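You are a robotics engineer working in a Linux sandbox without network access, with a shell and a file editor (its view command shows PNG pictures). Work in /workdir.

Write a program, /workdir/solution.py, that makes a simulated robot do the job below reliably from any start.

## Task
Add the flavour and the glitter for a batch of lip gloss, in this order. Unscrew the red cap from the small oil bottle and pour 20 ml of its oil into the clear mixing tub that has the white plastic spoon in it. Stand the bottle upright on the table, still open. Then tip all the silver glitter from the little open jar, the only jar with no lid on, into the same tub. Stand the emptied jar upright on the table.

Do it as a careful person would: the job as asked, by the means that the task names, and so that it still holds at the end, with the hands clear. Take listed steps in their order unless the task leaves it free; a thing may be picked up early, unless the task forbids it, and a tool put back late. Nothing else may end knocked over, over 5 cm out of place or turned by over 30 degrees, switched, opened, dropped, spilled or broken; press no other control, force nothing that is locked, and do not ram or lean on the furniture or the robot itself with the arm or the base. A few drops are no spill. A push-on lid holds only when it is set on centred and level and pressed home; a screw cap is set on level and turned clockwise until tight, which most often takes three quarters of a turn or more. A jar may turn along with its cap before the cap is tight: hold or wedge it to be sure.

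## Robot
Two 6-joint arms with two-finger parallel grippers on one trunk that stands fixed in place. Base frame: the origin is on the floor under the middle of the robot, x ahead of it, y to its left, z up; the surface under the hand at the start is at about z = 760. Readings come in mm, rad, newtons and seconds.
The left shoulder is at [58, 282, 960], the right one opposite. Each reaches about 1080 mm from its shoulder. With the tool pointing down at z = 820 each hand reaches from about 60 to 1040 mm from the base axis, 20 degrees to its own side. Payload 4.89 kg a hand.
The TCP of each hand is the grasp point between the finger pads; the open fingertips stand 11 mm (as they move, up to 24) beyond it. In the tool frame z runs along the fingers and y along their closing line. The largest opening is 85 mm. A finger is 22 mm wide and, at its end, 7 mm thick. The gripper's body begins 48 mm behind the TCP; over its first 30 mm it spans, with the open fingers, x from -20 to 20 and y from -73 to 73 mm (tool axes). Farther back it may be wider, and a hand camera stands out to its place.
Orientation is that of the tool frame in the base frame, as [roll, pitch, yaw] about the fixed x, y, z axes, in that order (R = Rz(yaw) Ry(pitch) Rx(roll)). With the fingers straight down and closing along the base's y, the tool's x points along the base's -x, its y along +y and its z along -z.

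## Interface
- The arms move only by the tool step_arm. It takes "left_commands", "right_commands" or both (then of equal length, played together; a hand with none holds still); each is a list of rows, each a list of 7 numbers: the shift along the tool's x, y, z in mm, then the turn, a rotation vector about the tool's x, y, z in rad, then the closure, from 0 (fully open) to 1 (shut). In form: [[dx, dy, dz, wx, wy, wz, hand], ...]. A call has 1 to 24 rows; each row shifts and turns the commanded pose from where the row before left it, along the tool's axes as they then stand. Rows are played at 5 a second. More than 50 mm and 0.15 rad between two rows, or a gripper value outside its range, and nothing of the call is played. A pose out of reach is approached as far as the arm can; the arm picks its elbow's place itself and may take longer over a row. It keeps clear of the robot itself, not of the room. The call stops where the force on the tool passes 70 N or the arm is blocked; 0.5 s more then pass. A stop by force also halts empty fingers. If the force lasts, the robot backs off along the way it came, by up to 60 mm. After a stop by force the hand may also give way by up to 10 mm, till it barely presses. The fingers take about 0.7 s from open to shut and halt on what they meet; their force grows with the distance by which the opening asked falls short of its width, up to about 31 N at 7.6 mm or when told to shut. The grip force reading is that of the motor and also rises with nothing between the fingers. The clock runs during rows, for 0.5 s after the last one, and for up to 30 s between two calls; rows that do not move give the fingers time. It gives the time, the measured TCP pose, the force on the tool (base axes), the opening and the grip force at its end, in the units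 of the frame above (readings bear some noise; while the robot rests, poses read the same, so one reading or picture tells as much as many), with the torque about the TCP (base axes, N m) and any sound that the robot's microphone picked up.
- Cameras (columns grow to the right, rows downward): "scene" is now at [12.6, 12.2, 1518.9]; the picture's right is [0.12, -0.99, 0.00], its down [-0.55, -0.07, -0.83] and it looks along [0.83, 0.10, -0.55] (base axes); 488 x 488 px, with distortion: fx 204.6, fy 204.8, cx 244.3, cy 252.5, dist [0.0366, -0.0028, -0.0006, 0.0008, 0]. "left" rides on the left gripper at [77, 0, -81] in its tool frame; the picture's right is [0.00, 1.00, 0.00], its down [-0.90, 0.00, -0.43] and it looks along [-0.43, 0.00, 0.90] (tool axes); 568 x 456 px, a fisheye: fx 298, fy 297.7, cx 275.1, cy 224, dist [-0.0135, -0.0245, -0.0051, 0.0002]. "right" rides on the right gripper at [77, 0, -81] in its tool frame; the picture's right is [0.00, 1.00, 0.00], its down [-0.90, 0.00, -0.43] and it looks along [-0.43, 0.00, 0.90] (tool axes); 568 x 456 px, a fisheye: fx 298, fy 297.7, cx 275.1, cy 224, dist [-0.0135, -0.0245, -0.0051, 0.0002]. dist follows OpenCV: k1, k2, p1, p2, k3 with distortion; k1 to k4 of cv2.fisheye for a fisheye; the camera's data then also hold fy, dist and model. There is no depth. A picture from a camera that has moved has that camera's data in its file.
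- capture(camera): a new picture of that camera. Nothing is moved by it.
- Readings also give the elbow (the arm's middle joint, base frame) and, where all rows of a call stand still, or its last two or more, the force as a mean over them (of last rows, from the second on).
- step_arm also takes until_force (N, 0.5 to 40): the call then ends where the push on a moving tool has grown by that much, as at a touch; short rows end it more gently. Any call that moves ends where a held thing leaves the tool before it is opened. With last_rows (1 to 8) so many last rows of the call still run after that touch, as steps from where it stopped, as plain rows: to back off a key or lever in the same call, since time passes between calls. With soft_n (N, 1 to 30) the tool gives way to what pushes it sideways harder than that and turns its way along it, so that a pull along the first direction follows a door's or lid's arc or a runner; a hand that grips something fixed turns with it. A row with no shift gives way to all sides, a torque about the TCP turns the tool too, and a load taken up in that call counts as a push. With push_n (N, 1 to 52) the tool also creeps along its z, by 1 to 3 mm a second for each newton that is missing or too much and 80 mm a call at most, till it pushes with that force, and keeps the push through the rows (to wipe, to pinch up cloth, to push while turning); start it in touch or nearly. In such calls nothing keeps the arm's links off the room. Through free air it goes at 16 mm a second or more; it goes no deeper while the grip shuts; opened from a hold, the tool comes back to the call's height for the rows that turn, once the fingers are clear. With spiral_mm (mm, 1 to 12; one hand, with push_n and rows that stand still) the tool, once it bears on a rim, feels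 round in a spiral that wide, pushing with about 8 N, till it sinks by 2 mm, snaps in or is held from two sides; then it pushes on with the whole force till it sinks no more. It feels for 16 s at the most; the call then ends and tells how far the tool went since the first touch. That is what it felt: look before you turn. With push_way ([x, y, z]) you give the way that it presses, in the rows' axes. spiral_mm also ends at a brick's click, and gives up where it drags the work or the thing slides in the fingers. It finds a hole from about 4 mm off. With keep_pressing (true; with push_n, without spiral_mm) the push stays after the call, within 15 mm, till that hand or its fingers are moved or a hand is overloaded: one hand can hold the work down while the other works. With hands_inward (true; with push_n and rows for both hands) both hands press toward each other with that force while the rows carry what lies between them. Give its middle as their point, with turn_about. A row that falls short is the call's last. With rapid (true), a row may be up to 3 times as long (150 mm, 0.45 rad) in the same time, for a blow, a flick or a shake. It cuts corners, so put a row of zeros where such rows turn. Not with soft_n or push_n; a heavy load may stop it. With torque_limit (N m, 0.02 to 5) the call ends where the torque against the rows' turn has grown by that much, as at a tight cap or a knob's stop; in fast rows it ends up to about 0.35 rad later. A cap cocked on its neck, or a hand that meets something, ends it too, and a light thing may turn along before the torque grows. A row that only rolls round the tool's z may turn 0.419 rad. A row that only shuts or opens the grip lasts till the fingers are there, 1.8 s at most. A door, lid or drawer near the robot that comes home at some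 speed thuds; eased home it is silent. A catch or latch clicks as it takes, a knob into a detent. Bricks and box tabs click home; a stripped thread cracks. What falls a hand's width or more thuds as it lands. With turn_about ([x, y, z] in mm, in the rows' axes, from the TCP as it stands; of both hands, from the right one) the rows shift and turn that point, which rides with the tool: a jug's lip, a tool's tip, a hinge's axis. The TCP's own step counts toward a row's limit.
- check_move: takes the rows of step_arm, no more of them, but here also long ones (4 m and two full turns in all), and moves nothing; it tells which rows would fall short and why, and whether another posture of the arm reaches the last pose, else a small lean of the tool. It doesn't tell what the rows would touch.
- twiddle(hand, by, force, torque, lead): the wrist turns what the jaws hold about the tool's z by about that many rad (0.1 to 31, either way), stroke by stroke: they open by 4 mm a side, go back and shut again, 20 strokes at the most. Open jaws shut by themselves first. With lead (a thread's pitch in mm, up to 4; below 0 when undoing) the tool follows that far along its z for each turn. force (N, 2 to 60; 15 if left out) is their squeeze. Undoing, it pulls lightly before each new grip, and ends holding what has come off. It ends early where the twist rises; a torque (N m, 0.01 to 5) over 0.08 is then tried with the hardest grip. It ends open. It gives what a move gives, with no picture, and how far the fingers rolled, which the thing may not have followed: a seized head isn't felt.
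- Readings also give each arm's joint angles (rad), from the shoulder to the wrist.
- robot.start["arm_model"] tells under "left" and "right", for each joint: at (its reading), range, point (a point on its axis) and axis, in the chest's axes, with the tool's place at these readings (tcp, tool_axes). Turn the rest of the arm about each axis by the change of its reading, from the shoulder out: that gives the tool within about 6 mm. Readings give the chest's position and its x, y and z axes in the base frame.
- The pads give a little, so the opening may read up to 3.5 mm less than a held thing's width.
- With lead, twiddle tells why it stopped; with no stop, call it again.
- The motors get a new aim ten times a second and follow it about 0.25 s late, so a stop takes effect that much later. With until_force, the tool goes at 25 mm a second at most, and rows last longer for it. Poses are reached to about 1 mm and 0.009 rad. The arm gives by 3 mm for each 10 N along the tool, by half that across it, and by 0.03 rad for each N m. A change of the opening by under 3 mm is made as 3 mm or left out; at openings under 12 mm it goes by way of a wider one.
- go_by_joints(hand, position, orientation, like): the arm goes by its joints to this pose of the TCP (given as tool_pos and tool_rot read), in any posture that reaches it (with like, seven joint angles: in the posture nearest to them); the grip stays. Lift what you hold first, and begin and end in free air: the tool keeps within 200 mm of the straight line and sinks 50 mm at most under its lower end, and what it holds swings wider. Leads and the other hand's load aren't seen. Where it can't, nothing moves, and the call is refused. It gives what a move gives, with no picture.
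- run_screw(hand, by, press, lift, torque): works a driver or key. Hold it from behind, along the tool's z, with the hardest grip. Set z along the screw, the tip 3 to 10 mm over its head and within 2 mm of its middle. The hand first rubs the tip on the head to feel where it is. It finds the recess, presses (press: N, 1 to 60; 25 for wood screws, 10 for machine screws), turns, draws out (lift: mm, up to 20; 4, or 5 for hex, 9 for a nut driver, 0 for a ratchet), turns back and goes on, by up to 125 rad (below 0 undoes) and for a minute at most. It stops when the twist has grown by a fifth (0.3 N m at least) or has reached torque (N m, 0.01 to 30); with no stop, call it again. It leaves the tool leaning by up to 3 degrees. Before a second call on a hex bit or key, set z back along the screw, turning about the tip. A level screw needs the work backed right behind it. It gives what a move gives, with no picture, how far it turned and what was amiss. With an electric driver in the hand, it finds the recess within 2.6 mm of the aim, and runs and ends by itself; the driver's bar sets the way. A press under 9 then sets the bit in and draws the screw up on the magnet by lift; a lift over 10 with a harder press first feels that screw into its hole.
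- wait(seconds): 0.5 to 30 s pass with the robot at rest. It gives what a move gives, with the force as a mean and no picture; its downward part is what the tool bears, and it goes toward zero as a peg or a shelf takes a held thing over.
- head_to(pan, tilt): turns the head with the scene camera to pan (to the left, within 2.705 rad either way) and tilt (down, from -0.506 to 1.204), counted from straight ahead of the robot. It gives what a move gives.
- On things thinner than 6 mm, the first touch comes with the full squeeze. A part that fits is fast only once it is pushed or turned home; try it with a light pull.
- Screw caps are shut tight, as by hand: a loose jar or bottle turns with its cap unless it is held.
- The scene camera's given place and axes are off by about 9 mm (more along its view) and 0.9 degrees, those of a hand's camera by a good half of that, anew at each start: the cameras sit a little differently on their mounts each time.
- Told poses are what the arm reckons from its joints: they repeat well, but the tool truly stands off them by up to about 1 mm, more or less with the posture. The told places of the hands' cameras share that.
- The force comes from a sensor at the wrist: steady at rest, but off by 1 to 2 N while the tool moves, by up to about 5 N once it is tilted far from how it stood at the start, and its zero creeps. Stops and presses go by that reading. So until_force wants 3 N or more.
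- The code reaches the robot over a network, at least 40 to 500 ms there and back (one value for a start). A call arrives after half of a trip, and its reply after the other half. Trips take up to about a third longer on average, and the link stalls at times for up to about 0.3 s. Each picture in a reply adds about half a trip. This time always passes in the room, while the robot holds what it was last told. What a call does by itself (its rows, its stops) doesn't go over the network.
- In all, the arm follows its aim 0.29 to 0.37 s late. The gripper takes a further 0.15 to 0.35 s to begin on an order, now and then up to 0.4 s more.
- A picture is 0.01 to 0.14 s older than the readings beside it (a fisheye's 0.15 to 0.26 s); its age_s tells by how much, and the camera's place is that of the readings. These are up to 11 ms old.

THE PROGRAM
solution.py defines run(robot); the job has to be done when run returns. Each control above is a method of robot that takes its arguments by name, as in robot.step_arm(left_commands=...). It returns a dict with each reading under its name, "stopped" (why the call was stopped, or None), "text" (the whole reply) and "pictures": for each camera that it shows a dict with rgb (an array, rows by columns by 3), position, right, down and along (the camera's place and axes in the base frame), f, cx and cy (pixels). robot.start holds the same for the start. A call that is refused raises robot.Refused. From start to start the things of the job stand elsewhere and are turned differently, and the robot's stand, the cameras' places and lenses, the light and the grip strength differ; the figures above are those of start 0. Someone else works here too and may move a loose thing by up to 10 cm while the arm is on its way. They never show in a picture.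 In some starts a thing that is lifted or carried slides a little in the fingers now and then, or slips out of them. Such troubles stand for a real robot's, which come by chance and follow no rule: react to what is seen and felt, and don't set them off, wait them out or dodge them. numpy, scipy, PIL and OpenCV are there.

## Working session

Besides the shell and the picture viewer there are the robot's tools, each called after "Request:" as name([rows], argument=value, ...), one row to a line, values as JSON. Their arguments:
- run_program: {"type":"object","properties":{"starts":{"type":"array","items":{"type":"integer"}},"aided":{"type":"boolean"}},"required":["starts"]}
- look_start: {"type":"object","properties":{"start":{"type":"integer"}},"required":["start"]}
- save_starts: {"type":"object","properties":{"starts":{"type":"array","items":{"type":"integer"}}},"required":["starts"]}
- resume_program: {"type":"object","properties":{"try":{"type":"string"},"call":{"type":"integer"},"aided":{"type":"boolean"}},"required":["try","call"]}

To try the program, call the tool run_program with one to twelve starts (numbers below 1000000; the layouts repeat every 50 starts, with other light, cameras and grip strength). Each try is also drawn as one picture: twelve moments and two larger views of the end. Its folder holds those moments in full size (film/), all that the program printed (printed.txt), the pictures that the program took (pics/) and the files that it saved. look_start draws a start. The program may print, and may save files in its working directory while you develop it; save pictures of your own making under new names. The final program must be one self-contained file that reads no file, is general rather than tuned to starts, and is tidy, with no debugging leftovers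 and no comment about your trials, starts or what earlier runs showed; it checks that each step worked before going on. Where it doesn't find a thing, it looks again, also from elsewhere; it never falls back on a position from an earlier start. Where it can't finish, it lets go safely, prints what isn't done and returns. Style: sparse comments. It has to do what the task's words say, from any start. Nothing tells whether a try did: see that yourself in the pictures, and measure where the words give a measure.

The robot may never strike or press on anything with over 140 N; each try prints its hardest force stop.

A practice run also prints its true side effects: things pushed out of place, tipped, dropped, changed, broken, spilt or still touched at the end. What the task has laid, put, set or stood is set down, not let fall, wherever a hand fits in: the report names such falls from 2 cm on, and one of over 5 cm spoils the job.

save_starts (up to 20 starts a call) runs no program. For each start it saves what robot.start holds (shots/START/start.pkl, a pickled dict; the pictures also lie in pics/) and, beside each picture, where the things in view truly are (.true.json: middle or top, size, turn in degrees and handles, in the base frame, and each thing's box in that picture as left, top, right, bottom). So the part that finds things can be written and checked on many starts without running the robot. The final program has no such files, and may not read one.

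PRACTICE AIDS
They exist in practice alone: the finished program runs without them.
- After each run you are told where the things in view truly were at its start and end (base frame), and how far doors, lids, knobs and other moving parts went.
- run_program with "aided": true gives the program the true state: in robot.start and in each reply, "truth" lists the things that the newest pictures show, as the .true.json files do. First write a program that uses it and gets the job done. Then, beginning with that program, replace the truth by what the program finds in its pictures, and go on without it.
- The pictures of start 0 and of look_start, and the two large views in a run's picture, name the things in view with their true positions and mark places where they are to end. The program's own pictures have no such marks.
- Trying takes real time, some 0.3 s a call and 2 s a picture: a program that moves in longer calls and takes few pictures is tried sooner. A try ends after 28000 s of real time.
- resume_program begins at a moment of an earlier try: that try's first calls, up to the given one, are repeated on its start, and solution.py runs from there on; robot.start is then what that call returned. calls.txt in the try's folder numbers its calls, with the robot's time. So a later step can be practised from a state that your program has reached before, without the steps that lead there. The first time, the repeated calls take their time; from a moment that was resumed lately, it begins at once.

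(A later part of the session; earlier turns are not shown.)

```bash
cd /workdir && mkdir -p bak/025 && cp src/*.py bak/025/ && for d in runs/025_start*; do echo "== $d"; grep -c "" $d/log.txt; grep -E "left the tool|w[0-9]\.[0-9]|w1[01]\." $d/log.txt | head -5 | cut -c1-200; grep -c "take>stand" $d/log.txt; done
```

```text
== runs/025_start1262
241
2
== runs/025_start1879
255
5
== runs/025_start2203
223
0
== runs/025_start2309
224
0
== runs/025_start2417
223
0
== runs/025_start251
223
0
== runs/025_start2526
223
0
== runs/025_start314
246
4
== runs/025_start352
255
4
== runs/025_start655
242
2
== runs/025_start718
241
2
== runs/025_start920
223
0
```

View /workdir/runs/025_start352/film.png

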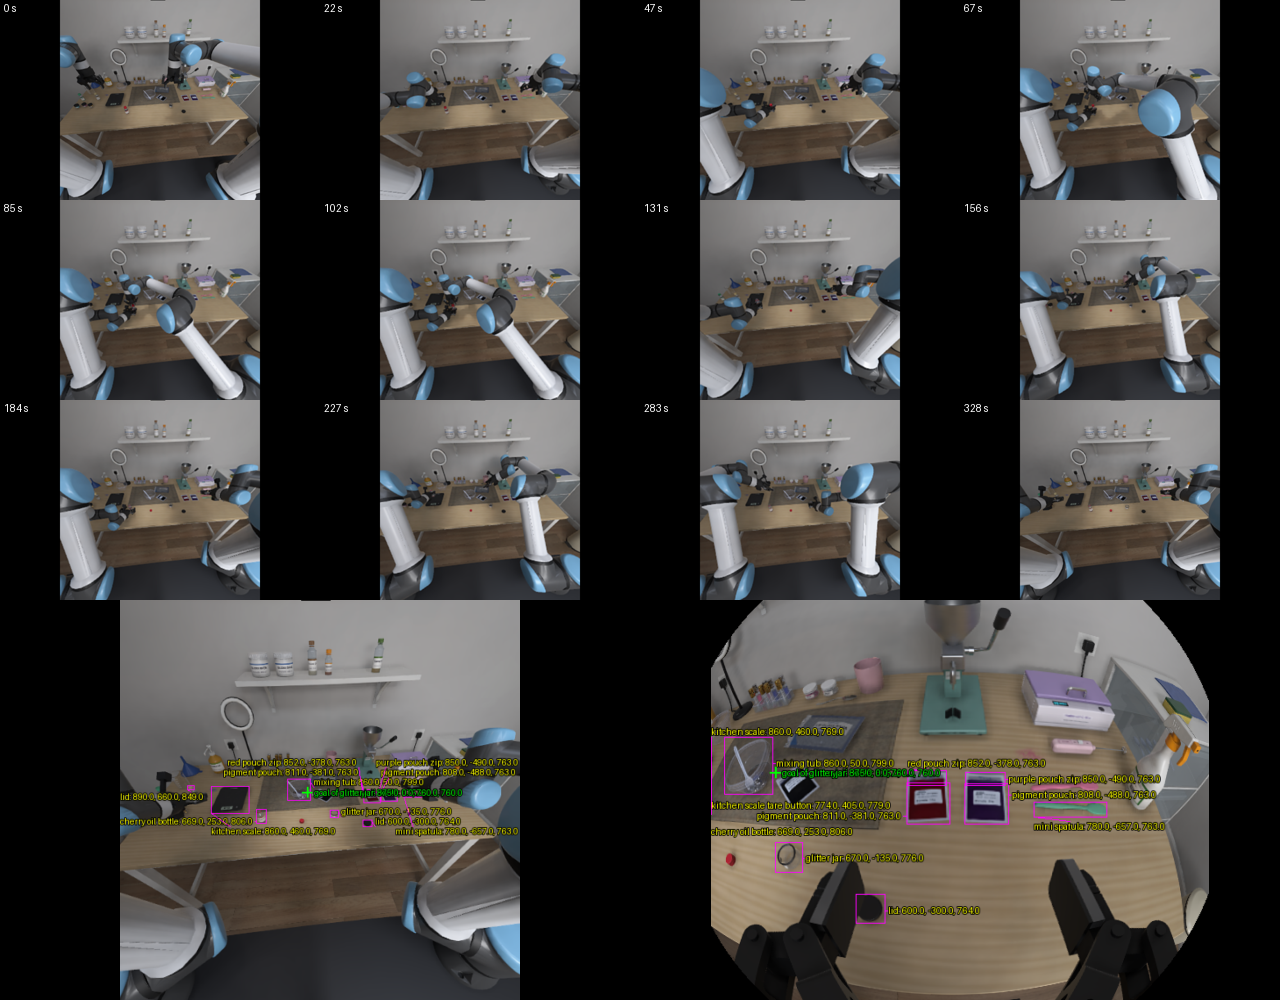

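```bash
cd /workdir && for s in 1879 352 314 1262; do echo "=== $s"; grep -n -B4 -A1 -E "take>stand>move" runs/025_start$s/log.txt | cut -c1-190 | head -40; done
```

```text
=== 1879
207-     = fit_held (array([862.712,  47.76 , 911.842]), array([-0.33 , -0.075,  0.941]))
208-234.3 r pour_glitter>come_over_tub>take>stand>hover>travel n15 [634.3, -96.4, 852.1] w34.4 F[-1.4, -0.7, -3.3] 
209-  PIC 45 right pour_glitter>come_over_tub>take>stand>hover>check_hold {}
210-     = fit_held (array([638.88 , -93.667, 831.346]), array([-0.006, -0.005,  1.   ]))
211:235.6 r pour_glitter>come_over_tub>take>stand>move n2 [633.4, -96.7, 828.5] w34.4 F[-1.5, -0.3, -2.8] 
212-238.2 r pour_glitter>come_over_tub>take>stand>touch_down>move n20 [633.9, -96.7, 808.6] w34.4 F[-1.0, -0.4, -3.1] stopped in row 10 (right hand): the force on the tool changed by as much
=== 352
141-     = fit_held (array([849.173,  57.785, 975.098]), array([-0.223, -0.013,  0.975]))
142-170.0 l pour_oil>come_over_tub>take>stand>hover>travel n14 [672.6, 252.9, 870.4] w33.9 F[-0.1, -2.5, 1.0] 
143-  PIC 28 left pour_oil>come_over_tub>take>stand>hover>check_hold {}
144-     = fit_held (array([666.965, 253.477, 889.773]), array([0.005, 0.001, 1.   ]))
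145:171.9 l pour_oil>come_over_tub>take>stand>move n2 [674.0, 252.8, 844.5] w33.9 F[0.0, -1.9, 0.6] 
146-175.0 l pour_oil>come_over_tub>take>stand>touch_down>move n20 [673.8, 252.8, 821.1] w33.9 F[0.0, -2.0, 2.1] stopped in row 12 (left hand): the force on the tool changed by as much as was
=== 314
48-     = fit_held (array([646.939, -19.996, 885.241]), array([-0.   , -0.004,  1.   ]))
49-48.9 l uncap>hold_for_opening>take>stand>hover>travel n19 [650.2, 277.4, 856.0] w35.2 F[0.1, 2.4, -1.2] 
50-  PIC 12 left uncap>hold_for_opening>take>stand>hover>check_hold {}
51-     = fit_held (array([649.33 , 276.341, 906.234]), array([0.004, 0.002, 1.   ]))
52:50.7 l uncap>hold_for_opening>take>stand>move n2 [650.5, 277.3, 830.3] w35.2 F[-0.1, 1.9, -0.7] 
53-53.8 l uncap>hold_for_opening>take>stand>touch_down>move n20 [650.8, 277.9, 805.6] w35.2 F[0.4, 2.1, 0.7] stopped in row 12 (left hand): the force on the tool changed by as much as was as
=== 1262
45-40.1 l uncap>hold_for_opening>take>grasp>grip n1 [618.9, 177.8, 804.9] w34.8 F[-2.5, 5.5, 1.0] 
46-42.5 l uncap>hold_for_opening>take>move n4 [618.8, 177.6, 835.5] w32.8 F[-2.1, 5.4, 1.3] 
47-  PIC 11 left uncap>hold_for_opening>take>check_hold {}
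48-     = fit_held (array([612.419, 176.915, 855.04 ]), array([0.001, 0.003, 1.   ]))
49:44.0 l uncap>hold_for_opening>take>stand>move n1 [624.8, 176.1, 835.7] w32.8 F[-2.6, 6.0, 1.4] 
50-45.0 l uncap>hold_for_opening>take>stand>touch_down>move n10 [625.1, 175.8, 835.7] w32.8 F[-1.6, 5.5, 1.7] stopped in row 2 (left hand): the force on the tool changed by as much as was as
```

```bash
cd /workdir && sed -n 40,75p runs/025_start1262/log.txt | cut -c1-170; echo; sed -n 125,152p runs/025_start352/log.txt | cut -c1-170; echo; sed -n 195,215p runs/025_start1879/log.txt | cut -c1-170; for s in 655 718; do echo == $s; grep -n -B5 -A2 -E "take>stand>move" runs/025_start$s/log.txt | cut -c1-170; done
```

```text
  PIC 9 left uncap>hold_for_opening>take>grasp>close_in {}
     = find_cap (array([620.288, 177.184, 855.032]), 1.0)
37.7 l uncap>hold_for_opening>take>grasp>close_in>move n3 [618.9, 177.8, 804.9] w85.1 F[-2.1, 5.7, 0.9] 
  PIC 10 left uncap>hold_for_opening>take>grasp>close_in {}
     = find_cap (array([620.522, 176.963, 855.406]), 1.0)
40.1 l uncap>hold_for_opening>take>grasp>grip n1 [618.9, 177.8, 804.9] w34.8 F[-2.5, 5.5, 1.0] 
42.5 l uncap>hold_for_opening>take>move n4 [618.8, 177.6, 835.5] w32.8 F[-2.1, 5.4, 1.3] 
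  PIC 11 left uncap>hold_for_opening>take>check_hold {}
     = fit_held (array([612.419, 176.915, 855.04 ]), array([0.001, 0.003, 1.   ]))
44.0 l uncap>hold_for_opening>take>stand>move n1 [624.8, 176.1, 835.7] w32.8 F[-2.6, 6.0, 1.4] 
45.0 l uncap>hold_for_opening>take>stand>touch_down>move n10 [625.1, 175.8, 835.7] w32.8 F[-1.6, 5.5, 1.7] stopped in row 2 (left hand): the force on the tool changed by 
46.6 l uncap>hold_for_opening>take>release>grip n1 [625.0, 175.8, 835.6] w84.7 F[-2.4, 5.7, 0.9] 
48.3 l uncap>hold_for_opening>take>release>move n5 [502.3, 229.2, 876.2] w84.7 F[-2.2, 5.6, 1.4] 
  PIC 12 left uncap>hold_for_opening>take>release {}
     = find_cap (array([628.147, 181.395, 856.021]), 1.0)
49.5 l uncap>hold_for_opening>take>grasp>close_in>travel n1 [504.9, 233.7, 846.1] w84.7 F[-1.7, 5.7, 1.2] 
  PIC 13 left uncap>hold_for_opening>take>grasp>close_in {}
     = find_cap (array([628.026, 181.106, 854.226]), 1.0)
51.1 l uncap>hold_for_opening>take>grasp>close_in>move n4 [579.9, 201.1, 819.2] w84.7 F[-2.4, 5.2, 1.4] 
  PIC 14 left uncap>hold_for_opening>take>grasp>close_in {}
     = find_cap (array([628.158, 180.6  , 854.976]), 1.0)
52.6 l uncap>hold_for_opening>take>grasp>close_in>move n3 [626.7, 181.0, 804.9] w84.7 F[-2.3, 5.4, 1.1] 
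  PIC 15 left uncap>hold_for_opening>take>grasp>close_in {}
     = find_cap (array([628.377, 179.885, 855.303]), 1.0)
54.5 l uncap>hold_for_opening>take>grasp>grip n1 [626.8, 181.1, 805.1] w34.8 F[-2.2, 5.7, 1.6] 
56.1 l uncap>hold_for_opening>take>move n4 [626.6, 181.0, 835.1] w34.8 F[-2.4, 5.4, 0.9] 
  PIC 16 left uncap>hold_for_opening>take>check_hold {}
     = fit_held (array([627.984, 180.208, 885.303]), array([0.003, 0.002, 1.   ]))
59.2 l uncap>hold_for_opening>stand>hover>travel n9 [648.7, 225.6, 856.2] w34.8 F[-2.3, 5.0, 0.7] 
  PIC 17 left uncap>hold_for_opening>stand>hover>check_hold {}
     = fit_held (array([650.163, 224.782, 906.348]), array([0.003, 0.001, 1.   ]))
60.9 l uncap>hold_for_opening>stand>move n2 [649.1, 224.1, 830.1] w34.8 F[-2.4, 5.5, 0.8] 
63.9 l uncap>hold_for_opening>stand>touch_down>move n20 [649.0, 224.7, 805.4] w34.8 F[-2.1, 5.3, 2.4] stopped in row 13 (left hand): the force on the tool changed by as m
65.3 l uncap>hold_for_opening>grip n1 [649.0, 224.7, 805.4] w55.7 F[-1.8, 5.8, 1.2] 
66.2 l uncap>hold_for_opening>move n1 [650.4, 223.7, 805.1] w55.7 F[-2.4, 5.5, 1.3] 
67.8 l uncap>hold_for_opening>grip n1 [650.5, 223.8, 805.0] w34.8 F[-2.3, 5.7, 1.2] 

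     = find_collar [862.155 461.38  858.39 ]
149.3 l pour_oil>come_over_tub>take>grasp>close_in>move n2 [864.8, 461.5, 823.2] w85.1 F[-0.4, -2.6, 1.2] 
  PIC 23 left pour_oil>come_over_tub>take>grasp>close_in {}
     = find_collar [862.661 461.19  857.924]
151.6 l pour_oil>come_over_tub>take>grasp>grip n1 [864.7, 461.6, 823.3] w35.3 F[-0.5, -2.7, 1.7] 
153.3 l pour_oil>come_over_tub>take>move n4 [864.4, 461.8, 853.4] w35.3 F[0.0, -2.6, 0.6] 
  PIC 24 left pour_oil>come_over_tub>take>check_hold {}
     = fit_held (array([861.85 , 461.007, 875.485]), array([0.02 , 0.003, 1.   ]))
156.1 r pour_oil>come_over_tub>watch_tub>look_at>travel n6 [780.6, -119.9, 989.9] w85.1 F[0.2, 2.3, 0.4] 
  PIC 25 right pour_oil>come_over_tub>watch_tub>look_at {}
     = find_tub [860.  52. 830.]
162.1 l pour_oil>come_over_tub>travel n21 [858.8, 56.5, 957.6] w33.9 F[-0.8, -2.5, 0.4] 
  PIC 26 left pour_oil>come_over_tub>check_hold {}
     = fit_held (array([849.468,  58.159, 975.64 ]), array([-0.222, -0.013,  0.975]))
165.4 r pour_oil>come_over_tub>park>travel n9 [559.4, -430.3, 1049.5] w85.1 F[-0.9, -0.6, 0.5] 
  PIC 27 left pour_oil>come_over_tub>take>check_hold {}
     = fit_held (array([849.173,  57.785, 975.098]), array([-0.223, -0.013,  0.975]))
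170.0 l pour_oil>come_over_tub>take>stand>hover>travel n14 [672.6, 252.9, 870.4] w33.9 F[-0.1, -2.5, 1.0] 
  PIC 28 left pour_oil>come_over_tub>take>stand>hover>check_hold {}
     = fit_held (array([666.965, 253.477, 889.773]), array([0.005, 0.001, 1.   ]))
171.9 l pour_oil>come_over_tub>take>stand>move n2 [674.0, 252.8, 844.5] w33.9 F[0.0, -1.9, 0.6] 
175.0 l pour_oil>come_over_tub>take>stand>touch_down>move n20 [673.8, 252.8, 821.1] w33.9 F[0.0, -2.0, 2.1] stopped in row 12 (left hand): the force on the tool changed b
176.7 l pour_oil>come_over_tub>take>release>grip n1 [673.8, 252.8, 821.1] w85.1 F[-0.2, -2.0, 1.7] 
178.5 l pour_oil>come_over_tub>take>release>move n5 [545.7, 286.6, 866.8] w85.1 F[0.7, -1.8, 0.7] 
  PIC 29 left pour_oil>come_over_tub>take>release {}
     = find_collar [670.426 253.108 839.526]
180.2 l pour_oil>come_over_tub>take>grasp>close_in>move n1 [541.7, 288.3, 845.7] w85.1 F[0.2, -2.3, 1.1] 
  PIC 30 left pour_oil>come_over_tub>take>grasp>close_in {}

218.0 r pour_glitter>come_over_tub>take>grasp>grip n1 [625.4, -41.8, 782.2] w40.0 F[-0.7, -0.9, -3.4] 
219.5 r pour_glitter>come_over_tub>take>move n4 [625.3, -42.1, 812.1] w39.6 F[-0.4, -1.1, -3.2] 
  PIC 41 right pour_glitter>come_over_tub>take>check_hold {}
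     = fit_held (array([626.364, -40.947, 815.817]), array([ 0.002, -0.003,  1.   ]))
223.2 l pour_glitter>come_over_tub>watch_tub>look_at>travel n8 [765.1, 215.1, 991.1] w85.2 F[0.2, -0.4, -2.9] 
  PIC 42 left pour_glitter>come_over_tub>watch_tub>look_at {}
     = find_tub [858.  48. 830.]
227.6 r pour_glitter>come_over_tub>travel n16 [852.8, 42.8, 929.7] w34.4 F[-2.2, -1.5, -4.2] 
  PIC 43 right pour_glitter>come_over_tub>check_hold {}
     = fit_held (array([863.058,  47.259, 911.348]), array([-0.331, -0.073,  0.941]))
230.3 l pour_glitter>come_over_tub>park>travel n8 [560.2, 430.9, 1049.5] w85.2 F[-0.1, -0.7, -1.0] 
  PIC 44 right pour_glitter>come_over_tub>take>check_hold {}
     = fit_held (array([862.712,  47.76 , 911.842]), array([-0.33 , -0.075,  0.941]))
234.3 r pour_glitter>come_over_tub>take>stand>hover>travel n15 [634.3, -96.4, 852.1] w34.4 F[-1.4, -0.7, -3.3] 
  PIC 45 right pour_glitter>come_over_tub>take>stand>hover>check_hold {}
     = fit_held (array([638.88 , -93.667, 831.346]), array([-0.006, -0.005,  1.   ]))
235.6 r pour_glitter>come_over_tub>take>stand>move n2 [633.4, -96.7, 828.5] w34.4 F[-1.5, -0.3, -2.8] 
238.2 r pour_glitter>come_over_tub>take>stand>touch_down>move n20 [633.9, -96.7, 808.6] w34.4 F[-1.0, -0.4, -3.1] stopped in row 10 (right hand): the force on the tool ch
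239.3 r pour_glitter>come_over_tub>take>stand>touch_down>move n13 [633.6, -96.6, 807.9] w34.4 F[-0.6, -0.3, -3.4] stopped in row 3 (right hand): the force on the tool cha
240.8 r pour_glitter>come_over_tub>take>release>grip n1 [633.6, -96.6, 808.1] w85.2 F[-0.9, -0.1, -3.3] 
242.5 r pour_glitter>come_over_tub>take>release>move n5 [524.0, -157.6, 872.0] w85.2 F[-0.5, -0.2, -3.3] 
== 655
127-     = find_collar [859.061 409.947 857.718]
128-149.4 l pour_oil>come_over_tub>take>grasp>grip n1 [858.8, 409.9, 823.2] w35.6 F[-1.7, -1.1, 1.3] 
129-151.1 l pour_oil>come_over_tub>take>move n4 [859.3, 410.2, 853.4] w35.2 F[-0.8, -0.3, 0.0] 
130-  PIC 24 left pour_oil>come_over_tub>take>check_hold {}
131-     = fit_held (array([858.908, 410.059, 873.593]), array([ 0.026, -0.   ,  1.   ]))
132:152.6 l pour_oil>come_over_tub>take>stand>move n1 [860.5, 409.6, 853.1] w35.2 F[-1.3, -0.8, 0.2] 
133-155.0 l pour_oil>come_over_tub>take>stand>touch_down>move n17 [860.7, 409.7, 838.4] w35.2 F[-0.8, -0.5, 2.1] stopped in row 9 (left hand): the force on the tool chang
134-156.8 l pour_oil>come_over_tub>take>release>grip n1 [860.6, 409.6, 838.3] w85.2 F[-1.3, 0.0, 1.6] 
== 718
127-     = find_collar [910.47  459.926 856.486]
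128-137.0 l pour_oil>come_over_tub>take>grasp>grip n1 [909.8, 460.5, 822.7] w35.3 F[1.4, -2.3, 2.0] 
129-138.5 l pour_oil>come_over_tub>take>move n4 [910.2, 460.3, 852.7] w34.3 F[1.3, -2.2, 1.2] 
130-  PIC 24 left pour_oil>come_over_tub>take>check_hold {}
131-     = fit_held (array([910.099, 460.233, 874.414]), array([ 0.012, -0.004,  1.   ]))
132:139.9 l pour_oil>come_over_tub>take>stand>move n1 [910.2, 460.2, 852.4] w34.3 F[1.6, -2.1, 1.1] 
133-142.3 l pour_oil>come_over_tub>take>stand>touch_down>move n17 [910.8, 459.8, 835.7] w34.3 F[1.8, -2.3, 3.2] stopped in row 10 (left hand): the force on the tool chang
134-143.8 l pour_oil>come_over_tub>take>release>grip n1 [910.7, 459.8, 835.7] w85.1 F[1.8, -2.1, 1.9] 
```

Request:
run_program(starts=[3000,3104,3206,3307,3408,3510,3611,3713,3815,3916,4019,4121], aided=false)

```text
start 3000: the program ran to its end; ended at 297 s after 194 calls; force stops 0; side effects: none; picture: runs/026_start3000/film.png
truly, at the start (base frame, mm): cherry oil bottle middle [692.0, 234.0, 806.0], turned 11.0 degrees; mixing tub middle [910.0, 50.0, 799.0], turned -76.0 degrees; work table top [925.0, 0.0, 760.0], turned -90.0 degrees; glitter jar middle [663.0, -7.0, 776.0], turned -74.0 degrees; lid middle [692.0, 234.0, 849.0], turned 11.0 degrees; kitchen scale tare button middle [824.0, 405.0, 779.0], slid to -0.0 (shut 0.0, open 2.0)
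truly, at the end (base frame, mm): cherry oil bottle middle [652.0, 278.0, 806.0], turned -5.0 degrees; mixing tub middle [910.0, 50.0, 799.0], turned -76.0 degrees; work table top [925.0, 0.0, 760.0], turned -90.0 degrees; glitter jar middle [699.0, 45.0, 776.0], turned -45.0 degrees; lid middle [650.0, -300.0, 764.0], turned -90.0 degrees; kitchen scale tare button middle [824.0, 405.0, 779.0], slid to -0.0 (shut 0.0, open 2.0); pigment pouch middle [858.0, -488.0, 763.0], turned -93.0 degrees; pigment pouch middle [861.0, -381.0, 763.0], turned -86.0 degrees; lid middle [546.0, -111.0, 767.0], turned 26.0 degrees; kitchen scale middle [910.0, 460.0, 769.0], turned -90.0 degrees; purple pouch zip middle [900.0, -490.0, 763.0], turned to -0.0 degrees (shut 0.0, open 70.0); red pouch zip middle [902.0, -378.0, 763.0], turned to -0.0 degrees (shut 0.0, open 70.0)
truly, parts that move: kitchen scale tare button slides from 0 (shut) to 2 (open) mm: -0 at the start, -0 to -0 on the way, -0 at the end; blue pouch zip turns from 0 (shut) to 70 (open) degrees: -0 at the start, -0 to -0 on the way, -0 at the end; purple pouch zip turns from 0 (shut) to 70 (open) degrees: -0 at the start, -0 to -0 on the way, -0 at the end; red pouch zip turns from 0 (shut) to 70 (open) degrees: -0 at the start, -0 to -0 on the way, -0 at the end; alcohol spray trigger turns from 0 (shut) to 20 (open) degrees: -0 at the start, -0 to -0 on the way, -0 at the end; oil pump slides from 0 (shut) to 13 (open) mm: -0 at the start, -0 to -0 on the way, -0 at the end
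Oil poured: 19 g by the scale, about 21 ml.
Done.
t 297.2 weights 50 31 tilt 93.3

start 3104: the program ran to its end; ended at 258 s after 172 calls; force stops 0; side effects: none; picture: runs/026_start3104/film.png
truly, at the start (base frame, mm): cherry oil bottle middle [647.0, 87.0, 806.0], turned -174.0 degrees; mixing tub middle [910.0, 0.0, 799.0], turned -76.0 degrees; work table top [925.0, -50.0, 760.0], turned -90.0 degrees; glitter jar middle [752.0, 16.0, 776.0], turned -23.0 degrees; lid middle [647.0, 87.0, 849.0], turned -174.0 degrees; kitchen scale tare button middle [824.0, 355.0, 779.0], slid to -0.0 (shut 0.0, open 2.0)
truly, at the end (base frame, mm): cherry oil bottle middle [649.0, 279.0, 806.0], turned -167.0 degrees; mixing tub middle [910.0, 0.0, 799.0], turned -76.0 degrees; work table top [925.0, -50.0, 760.0], turned -90.0 degrees; glitter jar middle [707.0, -45.0, 776.0], turned -25.0 degrees; lid middle [650.0, -350.0, 764.0], turned -90.0 degrees; kitchen scale tare button middle [824.0, 355.0, 779.0], slid to -0.0 (shut 0.0, open 2.0); pigment pouch middle [861.0, -431.0, 763.0], turned -86.0 degrees; pigment pouch middle [858.0, -538.0, 763.0], turned -93.0 degrees; red pouch zip middle [902.0, -428.0, 763.0], turned to -0.0 degrees (shut 0.0, open 70.0); glitter jar middle [830.0, 650.0, 776.0], turned -87.0 degrees; kitchen scale middle [910.0, 410.0, 769.0], turned -90.0 degrees
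truly, parts that move: kitchen scale tare button slides from 0 (shut) to 2 (open) mm: -0 at the start, -0 to -0 on the way, -0 at the end; blue pouch zip turns from 0 (shut) to 70 (open) degrees: -0 at the start, -0 to -0 on the way, -0 at the end; red pouch zip turns from 0 (shut) to 70 (open) degrees: -0 at the start, -0 to -0 on the way, -0 at the end; purple pouch zip turns from 0 (shut) to 70 (open) degrees: -0 at the start, -0 to -0 on the way, -0 at the end; alcohol spray trigger turns from 0 (shut) to 20 (open) degrees: -0 at the start, -0 to -0 on the way, -0 at the end; oil pump slides from 0 (shut) to 13 (open) mm: -0 at the start, -0 to -0 on the way, -0 at the end
Oil poured: 19 g by the scale, about 21 ml.
Done.
t 257.6 weights 50 31 tilt 93.3

start 3206: the program ran to its end; ended at 365 s after 201 calls; force stops 0; side effects: none; picture: runs/026_start3206/film.png
truly, at the start (base frame, mm): cherry oil bottle middle [801.0, -38.0, 806.0], turned 178.0 degrees; mixing tub middle [960.0, 0.0, 799.0], turned -76.0 degrees; work table top [975.0, -50.0, 760.0], turned -90.0 degrees; glitter jar middle [741.0, 28.0, 776.0], turned 156.0 degrees; lid middle [801.0, -38.0, 849.0], turned 178.0 degrees; kitchen scale tare button middle [874.0, 355.0, 779.0], slid to -0.0 (shut 0.0, open 2.0); lid middle [700.0, -350.0, 764.0], turned -90.0 degrees
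truly, at the end (base frame, mm): cherry oil bottle middle [651.0, 278.0, 806.0], turned -172.0 degrees; mixing tub middle [960.0, 0.0, 799.0], turned -76.0 degrees; work table top [975.0, -50.0, 760.0], turned -90.0 degrees; glitter jar middle [759.0, 81.0, 776.0], turned 158.0 degrees; lid middle [700.0, -350.0, 764.0], turned -90.0 degrees; kitchen scale tare button middle [874.0, 355.0, 779.0], slid to -0.0 (shut 0.0, open 2.0); pigment pouch middle [911.0, -431.0, 763.0], turned -86.0 degrees
truly, parts that move: kitchen scale tare button slides from 0 (shut) to 2 (open) mm: -0 at the start, -0 to -0 on the way, -0 at the end; blue pouch zip turns from 0 (shut) to 70 (open) degrees: -0 at the start, -0 to -0 on the way, -0 at the end; red pouch zip turns from 0 (shut) to 70 (open) degrees: -0 at the start, -0 to -0 on the way, -0 at the end; purple pouch zip turns from 0 (shut) to 70 (open) degrees: -0 at the start, -0 to -0 on the way, -0 at the end; oil pump slides from 0 (shut) to 13 (open) mm: -0 at the start, -0 to -0 on the way, -0 at the end
Oil poured: 18 g by the scale, about 20 ml.
Done.
t 364.7 weights 49 31 tilt 94.05

start 3307: the program ran to its end; ended at 292 s after 186 calls; force stops 0; side effects: none; picture: runs/026_start3307/film.png
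truly, at the start (base frame, mm): cherry oil bottle middle [698.0, 225.0, 806.0], turned -10.0 degrees; mixing tub middle [960.0, 50.0, 799.0], turned -76.0 degrees; work table top [975.0, 0.0, 760.0], turned -90.0 degrees; glitter jar middle [713.0, -207.0, 776.0], turned -77.0 degrees; lid middle [698.0, 225.0, 849.0], turned -10.0 degrees
truly, at the end (base frame, mm): cherry oil bottle middle [651.0, 278.0, 806.0], turned -11.0 degrees; mixing tub middle [960.0, 50.0, 799.0], turned -76.0 degrees; work table top [975.0, 0.0, 760.0], turned -90.0 degrees; glitter jar middle [656.0, -220.0, 776.0], turned -81.0 degrees; lid middle [700.0, -300.0, 764.0], turned -90.0 degrees; kitchen scale tare button middle [874.0, 405.0, 779.0], slid to -0.0 (shut 0.0, open 2.0); pigment pouch middle [908.0, -488.0, 763.0], turned -93.0 degrees
truly, parts that move: kitchen scale tare button slides from 0 (shut) to 2 (open) mm: -0 at the start, -0 to -0 on the way, -0 at the end; blue pouch zip turns from 0 (shut) to 70 (open) degrees: -0 at the start, -0 to -0 on the way, -0 at the end; alcohol spray trigger turns from 0 (shut) to 20 (open) degrees: -0 at the start, -0 to -0 on the way, -0 at the end; red pouch zip turns from 0 (shut) to 70 (open) degrees: -0 at the start, -0 to -0 on the way, -0 at the end; purple pouch zip turns from 0 (shut) to 70 (open) degrees: -0 at the start, -0 to -0 on the way, -0 at the end; oil pump slides from 0 (shut) to 13 (open) mm: -0 at the start, -0 to -0 on the way, -0 at the end
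Oil poured: 19 g by the scale, about 21 ml.
Done.
t 292.1 weights 51 32 tilt 92.61290322580646

start 3408: the program ran to its end; ended at 289 s after 172 calls; force stops 0; side effects: none; picture: runs/026_start3408/film.png
truly, at the start (base frame, mm): cherry oil bottle middle [770.0, 231.0, 806.0], turned -132.0 degrees; mixing tub middle [960.0, 0.0, 799.0], turned -76.0 degrees; work table top [975.0, -50.0, 760.0], turned -90.0 degrees; glitter jar middle [604.0, 13.0, 776.0], turned 78.0 degrees; lid middle [770.0, 231.0, 849.0], turned -132.0 degrees
truly, at the end (base frame, mm): cherry oil bottle middle [653.0, 277.0, 806.0], turned -130.0 degrees; mixing tub middle [960.0, 0.0, 799.0], turned -76.0 degrees; work table top [975.0, -50.0, 760.0], turned -90.0 degrees; glitter jar middle [620.0, -45.0, 776.0], turned 74.0 degrees; lid middle [700.0, -350.0, 764.0], turned -90.0 degrees; kitchen scale tare button middle [874.0, 355.0, 779.0], slid to -0.0 (shut 0.0, open 2.0); pigment pouch middle [911.0, -431.0, 763.0], turned -86.0 degrees
truly, parts that move: kitchen scale tare button slides from 0 (shut) to 2 (open) mm: -0 at the start, -0 to -0 on the way, -0 at the end; blue pouch zip turns from 0 (shut) to 70 (open) degrees: -0 at the start, -0 to -0 on the way, -0 at the end; red pouch zip turns from 0 (shut) to 70 (open) degrees: -0 at the start, -0 to -0 on the way, -0 at the end; purple pouch zip turns from 0 (shut) to 70 (open) degrees: -0 at the start, -0 to -0 on the way, -0 at the end; oil pump slides from 0 (shut) to 13 (open) mm: -0 at the start, -0 to -0 on the way, -0 at the end
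Oil poured: 19 g by the scale, about 21 ml.
Done.
t 288.9 weights 50 31 tilt 93.3

start 3510: the program ran to its end; ended at 296 s after 172 calls; force stops 0; side effects: none; picture: runs/026_start3510/film.png
truly, at the start (base frame, mm): cherry oil bottle middle [691.0, 181.0, 806.0], turned 105.0 degrees; mixing tub middle [910.0, -50.0, 799.0], turned -76.0 degrees; work table top [925.0, -100.0, 760.0], turned -90.0 degrees; glitter jar middle [661.0, -164.0, 776.0], turned 129.0 degrees; lid middle [691.0, 181.0, 849.0], turned 105.0 degrees; lid middle [650.0, -400.0, 764.0], turned -90.0 degrees
truly, at the end (base frame, mm): cherry oil bottle middle [651.0, 278.0, 806.0], turned 120.0 degrees; mixing tub middle [910.0, -50.0, 799.0], turned -76.0 degrees; work table top [925.0, -100.0, 760.0], turned -90.0 degrees; glitter jar middle [668.0, -214.0, 776.0], turned 124.0 degrees; lid middle [650.0, -400.0, 764.0], turned -90.0 degrees; kitchen scale tare button middle [824.0, 305.0, 779.0], slid to -0.0 (shut 0.0, open 2.0); lid middle [830.0, 600.0, 791.0], turned -87.0 degrees; pigment pouch middle [861.0, -481.0, 763.0], turned -86.0 degrees; glitter jar middle [830.0, 600.0, 776.0], turned -87.0 degrees; pigment pouch middle [858.0, -588.0, 763.0], turned -93.0 degrees; lid middle [940.0, 560.0, 849.0], turned -81.0 degrees
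truly, parts that move: kitchen scale tare button slides from 0 (shut) to 2 (open) mm: -0 at the start, -0 to -0 on the way, -0 at the end; blue pouch zip turns from 0 (shut) to 70 (open) degrees: -0 at the start, -0 to -0 on the way, -0 at the end; red pouch zip turns from 0 (shut) to 70 (open) degrees: -0 at the start, -0 to -0 on the way, -0 at the end; purple pouch zip turns from 0 (shut) to 70 (open) degrees: -0 at the start, -0 to -0 on the way, -0 at the end; oil pump slides from 0 (shut) to 13 (open) mm: -0 at the start, -0 to -0 on the way, -0 at the end
Oil poured: 18 g by the scale, about 20 ml.
Done.
t 295.5 weights 52 34 tilt 91.96774193548387

start 3611: the program ran to its end; ended at 325 s after 181 calls; force stops 0; side effects: none; picture: runs/026_start3611/film.png
truly, at the start (base frame, mm): cherry oil bottle middle [695.0, 348.0, 806.0], turned -141.0 degrees; mixing tub middle [910.0, 0.0, 799.0], turned -76.0 degrees; work table top [925.0, -50.0, 760.0], turned -90.0 degrees; glitter jar middle [737.0, 88.0, 776.0], turned 134.0 degrees; lid middle [695.0, 348.0, 849.0], turned -141.0 degrees
truly, at the end (base frame, mm): cherry oil bottle middle [650.0, 279.0, 806.0], turned -157.0 degrees; mixing tub middle [910.0, 0.0, 799.0], turned -76.0 degrees; work table top [925.0, -50.0, 760.0], turned -90.0 degrees; glitter jar middle [748.0, 158.0, 776.0], turned 122.0 degrees; lid middle [650.0, -350.0, 764.0], turned -90.0 degrees; kitchen scale tare button middle [824.0, 355.0, 779.0], slid to -0.0 (shut 0.0, open 2.0); pigment pouch middle [861.0, -431.0, 763.0], turned -86.0 degrees; pigment pouch middle [858.0, -538.0, 763.0], turned -93.0 degrees; red pouch zip middle [902.0, -428.0, 763.0], turned to -0.0 degrees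 (shut 0.0, open 70.0); kitchen scale middle [910.0, 410.0, 769.0], turned -90.0 degrees
truly, parts that move: kitchen scale tare button slides from 0 (shut) to 2 (open) mm: -0 at the start, -0 to -0 on the way, -0 at the end; blue pouch zip turns from 0 (shut) to 70 (open) degrees: -0 at the start, -0 to -0 on the way, -0 at the end; red pouch zip turns from 0 (shut) to 70 (open) degrees: -0 at the start, -0 to -0 on the way, -0 at the end; purple pouch zip turns from 0 (shut) to 70 (open) degrees: -0 at the start, -0 to -0 on the way, -0 at the end; alcohol spray trigger turns from 0 (shut) to 20 (open) degrees: -0 at the start, -0 to -0 on the way, -0 at the end; oil pump slides from 0 (shut) to 13 (open) mm: -0 at the start, -0 to -0 on the way, -0 at the end
Oil poured: 20 g by the scale, about 22 ml.
Done.
t 325.2 weights 49 29 tilt 94.05

start 3713: the program ran to its end; ended at 302 s after 172 calls; force stops 0; side effects: none; picture: runs/026_start3713/film.png
truly, at the start (base frame, mm): cherry oil bottle middle [588.0, 161.0, 806.0], turned 128.0 degrees; mixing tub middle [910.0, 0.0, 799.0], turned -76.0 degrees; work table top [925.0, -50.0, 760.0], turned -90.0 degrees; glitter jar middle [715.0, -239.0, 776.0], turned -55.0 degrees; lid middle [588.0, 161.0, 849.0], turned 128.0 degrees; kitchen scale tare button middle [824.0, 355.0, 779.0], slid to -0.0 (shut 0.0, open 2.0)
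truly, at the end (base frame, mm): cherry oil bottle middle [649.0, 278.0, 806.0], turned 133.0 degrees; mixing tub middle [910.0, 0.0, 799.0], turned -76.0 degrees; work table top [925.0, -50.0, 760.0], turned -90.0 degrees; glitter jar middle [664.0, -232.0, 776.0], turned -52.0 degrees; lid middle [650.0, -350.0, 764.0], turned -90.0 degrees; kitchen scale tare button middle [824.0, 355.0, 779.0], slid to -0.0 (shut 0.0, open 2.0); pigment pouch middle [861.0, -431.0, 763.0], turned -86.0 degrees; pigment pouch middle [858.0, -538.0, 763.0], turned -93.0 degrees; glitter jar middle [830.0, 650.0, 776.0], turned -87.0 degrees; kitchen scale middle [910.0, 410.0, 769.0], turned -90.0 degrees; red pouch zip middle [902.0, -428.0, 763.0], turned to -0.0 degrees (shut 0.0, open 70.0)
truly, parts that move: kitchen scale tare button slides from 0 (shut) to 2 (open) mm: -0 at the start, -0 to -0 on the way, -0 at the end; blue pouch zip turns from 0 (shut) to 70 (open) degrees: -0 at the start, -0 to -0 on the way, -0 at the end; red pouch zip turns from 0 (shut) to 70 (open) degrees: -0 at the start, -0 to -0 on the way, -0 at the end; purple pouch zip turns from 0 (shut) to 70 (open) degrees: -0 at the start, -0 to -0 on the way, -0 at the end; alcohol spray trigger turns from 0 (shut) to 20 (open) degrees: -0 at the start, -0 to -0 on the way, -0 at the end; oil pump slides from 0 (shut) to 13 (open) mm: -0 at the start, -0 to -0 on the way, -0 at the end
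Oil poured: 18 g by the scale, about 20 ml.
Done.
t 301.8 weights 49 31 tilt 94.05

start 3815: the program ran to its end; ended at 279 s after 172 calls; force stops 0; side effects: none; picture: runs/026_start3815/film.png
truly, at the start (base frame, mm): cherry oil bottle middle [902.0, 286.0, 806.0], turned 16.0 degrees; mixing tub middle [960.0, 0.0, 799.0], turned -76.0 degrees; work table top [975.0, -50.0, 760.0], turned -90.0 degrees; glitter jar middle [783.0, -265.0, 776.0], turned -69.0 degrees; lid middle [700.0, -350.0, 764.0], turned -90.0 degrees
truly, at the end (base frame, mm): cherry oil bottle middle [653.0, 278.0, 806.0], turned -4.0 degrees; mixing tub middle [960.0, 0.0, 799.0], turned -76.0 degrees; work table top [975.0, -50.0, 760.0], turned -90.0 degrees; glitter jar middle [796.0, -214.0, 776.0], turned -65.0 degrees; lid middle [700.0, -350.0, 764.0], turned -90.0 degrees; kitchen scale tare button middle [874.0, 355.0, 779.0], slid to -0.0 (shut 0.0, open 2.0); pigment pouch middle [911.0, -431.0, 763.0], turned -86.0 degrees
truly, parts that move: kitchen scale tare button slides from 0 (shut) to 2 (open) mm: -0 at the start, -0 to -0 on the way, -0 at the end; blue pouch zip turns from 0 (shut) to 70 (open) degrees: -0 at the start, -0 to -0 on the way, -0 at the end; red pouch zip turns from 0 (shut) to 70 (open) degrees: -0 at the start, -0 to -0 on the way, -0 at the end; purple pouch zip turns from 0 (shut) to 70 (open) degrees: -0 at the start, -0 to -0 on the way, -0 at the end; oil pump slides from 0 (shut) to 13 (open) mm: -0 at the start, -0 to -0 on the way, -0 at the end
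Oil poured: 18 g by the scale, about 20 ml.
Done.
t 278.7 weights 52 34 tilt 91.96774193548387

start 3916: the program ran to its end; ended at 165 s after 92 calls; force stops 0; side effects: none; picture: runs/026_start3916/film.png
truly, at the start (base frame, mm): cherry oil bottle middle [707.0, 275.0, 806.0], turned 93.0 degrees; mixing tub middle [960.0, -50.0, 799.0], turned -76.0 degrees; work table top [975.0, -100.0, 760.0], turned -90.0 degrees; glitter jar middle [750.0, -30.0, 776.0], turned 100.0 degrees; lid middle [707.0, 275.0, 849.0], turned 93.0 degrees
truly, at the end (base frame, mm): cherry oil bottle middle [651.0, 277.0, 806.0], turned 92.0 degrees; mixing tub middle [960.0, -50.0, 799.0], turned -76.0 degrees; work table top [975.0, -100.0, 760.0], turned -90.0 degrees; glitter jar middle [750.0, -30.0, 776.0], turned 100.0 degrees; lid middle [700.0, -400.0, 764.0], turned -90.0 degrees; kitchen scale tare button middle [874.0, 305.0, 779.0], slid to -0.0 (shut 0.0, open 2.0); lid middle [880.0, 600.0, 791.0], turned -87.0 degrees
truly, parts that move: kitchen scale tare button slides from 0 (shut) to 2 (open) mm: -0 at the start, -0 to -0 on the way, -0 at the end; blue pouch zip turns from 0 (shut) to 70 (open) degrees: -0 at the start, -0 to -0 on the way, -0 at the end; red pouch zip turns from 0 (shut) to 70 (open) degrees: -0 at the start, -0 to -0 on the way, -0 at the end
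Stopped: the left arm fell short of its goal. Not done: pour 20 ml of oil, stand the bottle on the table, tip in the glitter, stand the jar on the table.
t 164.7 weights None None tilt None

start 4019: the program ran to its end; ended at 268 s after 172 calls; force stops 0; side effects: none; picture: runs/026_start4019/film.png
truly, at the start (base frame, mm): cherry oil bottle middle [597.0, -127.0, 806.0], turned -99.0 degrees; mixing tub middle [910.0, -50.0, 799.0], turned -76.0 degrees; work table top [925.0, -100.0, 760.0], turned -90.0 degrees; glitter jar middle [719.0, -250.0, 776.0], turned -174.0 degrees; lid middle [597.0, -127.0, 849.0], turned -99.0 degrees
truly, at the end (base frame, mm): cherry oil bottle middle [652.0, 277.0, 806.0], turned -66.0 degrees; mixing tub middle [910.0, -50.0, 799.0], turned -76.0 degrees; work table top [925.0, -100.0, 760.0], turned -90.0 degrees; glitter jar middle [668.0, -238.0, 776.0], turned -172.0 degrees; lid middle [650.0, -400.0, 764.0], turned -90.0 degrees; kitchen scale tare button middle [824.0, 305.0, 779.0], slid to -0.0 (shut 0.0, open 2.0); lid middle [830.0, 600.0, 791.0], turned -87.0 degrees; pigment pouch middle [861.0, -481.0, 763.0], turned -86.0 degrees; glitter jar middle [830.0, 600.0, 776.0], turned -87.0 degrees; pigment pouch middle [858.0, -588.0, 763.0], turned -93.0 degrees; lid middle [940.0, 560.0, 849.0], turned -81.0 degrees
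truly, parts that move: kitchen scale tare button slides from 0 (shut) to 2 (open) mm: -0 at the start, -0 to -0 on the way, -0 at the end; blue pouch zip turns from 0 (shut) to 70 (open) degrees: -0 at the start, -0 to -0 on the way, -0 at the end; red pouch zip turns from 0 (shut) to 70 (open) degrees: -0 at the start, -0 to -0 on the way, -0 at the end; purple pouch zip turns from 0 (shut) to 70 (open) degrees: -0 at the start, -0 to -0 on the way, -0 at the end; oil pump slides from 0 (shut) to 13 (open) mm: -0 at the start, -0 to -0 on the way, -0 at the end
Oil poured: 19 g by the scale, about 21 ml.
Done.
t 268.1 weights 51 32 tilt 92.61290322580646

start 4121: the program ran to its end; ended at 311 s after 172 calls; force stops 0; side effects: none; picture: runs/026_start4121/film.png
truly, at the start (base frame, mm): cherry oil bottle middle [724.0, -50.0, 806.0], turned -164.0 degrees; mixing tub middle [960.0, 0.0, 799.0], turned -76.0 degrees; work table top [975.0, -50.0, 760.0], turned -90.0 degrees; glitter jar middle [631.0, 64.0, 776.0], turned 2.0 degrees; lid middle [724.0, -50.0, 849.0], turned -164.0 degrees; lid middle [700.0, -350.0, 764.0], turned -90.0 degrees
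truly, at the end (base frame, mm): cherry oil bottle middle [651.0, 277.0, 806.0], turned -167.0 degrees; mixing tub middle [960.0, 0.0, 799.0], turned -76.0 degrees; work table top [975.0, -50.0, 760.0], turned -90.0 degrees; glitter jar middle [676.0, 91.0, 776.0], turned 2.0 degrees; lid middle [700.0, -350.0, 764.0], turned -90.0 degrees; kitchen scale tare button middle [874.0, 355.0, 779.0], slid to -0.0 (shut 0.0, open 2.0); pigment pouch middle [911.0, -431.0, 763.0], turned -86.0 degrees
truly, parts that move: kitchen scale tare button slides from 0 (shut) to 2 (open) mm: -0 at the start, -0 to -0 on the way, -0 at the end; blue pouch zip turns from 0 (shut) to 70 (open) degrees: -0 at the start, -0 to -0 on the way, -0 at the end; red pouch zip turns from 0 (shut) to 70 (open) degrees: -0 at the start, -0 to -0 on the way, -0 at the end; purple pouch zip turns from 0 (shut) to 70 (open) degrees: -0 at the start, -0 to -0 on the way, -0 at the end; oil pump slides from 0 (shut) to 13 (open) mm: -0 at the start, -0 to -0 on the way, -0 at the end
Oil poured: 19 g by the scale, about 21 ml.
Done.
t 310.9 weights 49 30 tilt 94.05
```

```bash
cd /workdir; tail -32 runs/026_start3916/log.txt | cut -c1-200; ls runs/026_start3916; tail -22 runs/026_start3916/calls.txt | cut -c1-300
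```

```text
105.8 r uncap>unscrew>roll n4 [651.6, 218.2, 869.1] w38.2 F[0.1, 0.3, -0.3] 
107.0 r uncap>unscrew>move n1 [651.6, 217.3, 868.3] w38.2 F[-0.1, 0.0, -0.5] 
108.8 r uncap>unscrew>grip n1 [651.2, 217.3, 868.2] w24.6 F[-0.7, -1.0, -0.2] 
111.0 r uncap>unscrew>roll n6 [651.5, 218.0, 869.2] w24.6 F[0.7, 1.8, 0.3] 
112.6 r uncap>unscrew>grip n1 [651.5, 217.9, 869.1] w38.2 F[-0.2, 0.1, 0.0] 
114.4 r uncap>unscrew>roll n4 [651.4, 217.9, 868.9] w38.2 F[-0.1, 0.5, -0.9] 
115.6 r uncap>unscrew>move n1 [651.3, 217.0, 869.1] w38.2 F[-0.1, 0.4, -0.6] 
117.3 r uncap>unscrew>grip n1 [651.2, 216.9, 869.0] w24.6 F[-0.3, -0.4, -0.6] 
119.5 r uncap>unscrew>roll n6 [651.6, 218.1, 870.1] w24.6 F[0.4, 1.5, -0.4] 
121.8 r uncap>unscrew>move n6 [651.1, 217.4, 883.5] w24.6 F[0.2, 0.8, -0.8] 
124.8 r uncap>lay_cap n10 [637.3, 50.2, 793.8] w24.6 F[-0.1, 0.3, 0.3] 
126.9 r uncap>lay_cap>touch_down>move n14 [637.3, 49.7, 784.5] w24.6 F[0.1, 0.7, 0.1] stopped in row 6 (right hand): the force on the tool changed by as much as was asked; the commanded pose now l
128.5 r uncap>lay_cap>grip n1 [637.3, 49.7, 784.5] w51.1 F[-0.4, 0.5, -0.3] 
132.2 r uncap>travel n12 [620.9, -280.6, 1049.3] w85.0 F[0.0, 0.8, -0.7] 
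136.0 r uncap>take_side_posture n0 [559.9, -550.2, 1019.9] w85.0 F[0.6, 1.1, -1.7] 
138.2 r uncap>take_side_posture>move n6 [659.7, -329.6, 1019.6] w85.0 F[0.7, 0.9, -2.5] 
140.0 l pour_oil>weigh>take>move n4 [650.2, 217.9, 835.2] w34.3 F[-0.8, -0.6, -0.4] 
  PIC 17 left pour_oil>weigh>take>check_hold {}
     = fit_held (array([650.698, 218.283, 869.454]), array([-0.003,  0.007,  1.   ]))
143.3 l pour_oil>weigh>travel n7 [714.5, 222.7, 929.9] w34.3 F[-2.4, 0.0, 0.2] 
  PIC 18 left pour_oil>weigh {}
     = find_display (array([898.683, 260.082, 778.   ]), 84.28940677642822)
146.8 l pour_oil>weigh>stand>hover>travel n14 [862.0, 318.0, 930.1] w34.3 F[-5.1, -0.8, 1.7] 
148.6 r let_go>park>travel n4 [559.4, -429.8, 1049.9] w85.0 F[-0.6, 0.8, -2.2] 
152.9 l let_go>stand>hover>travel n14 [649.3, 278.7, 854.4] w34.3 F[-1.4, 0.2, 0.6] 
  PIC 19 left let_go>stand>hover>check_hold {}
     = fit_held (array([646.943, 279.414, 886.477]), array([-0.012,  0.005,  1.   ]))
155.1 l let_go>stand>move n2 [651.9, 277.3, 831.6] w34.3 F[-1.7, -0.2, 0.8] 
158.3 l let_go>stand>touch_down>move n20 [652.5, 277.4, 807.3] w34.3 F[-1.1, -0.2, 2.0] stopped in row 12 (left hand): the force on the tool changed by as much as was asked; the commanded pose now l
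160.4 l let_go>grip n1 [652.5, 277.3, 807.2] w85.0 F[-1.3, -0.2, 0.9] 
162.1 l let_go>move n3 [578.4, 294.7, 832.1] w85.0 F[-1.7, -0.1, 0.3] 
164.7 l let_go>park>travel n8 [559.8, 429.0, 1050.6] w85.0 F[-1.7, 0.4, 0.1] 
calls.txt
film
film.png
log.txt
meta.pkl
pics
printed.txt
solution.py
71 119.5 s step_arm
72 121.8 s step_arm
73 124.8 s step_arm
74 126.9 s step_arm
75 128.5 s step_arm
76 132.2 s step_arm
77 136.0 s go_by_joints
78 138.2 s step_arm
79 140.0 s step_arm
80 140.5 s capture
81 143.3 s step_arm
82 143.6 s capture
83 146.8 s step_arm
84 148.6 s step_arm
85 148.9 s check_move
86 152.9 s step_arm
87 153.3 s capture
88 155.1 s step_arm
89 158.3 s step_arm
90 160.4 s step_arm
91 162.1 s step_arm
92 164.7 s step_arm
```

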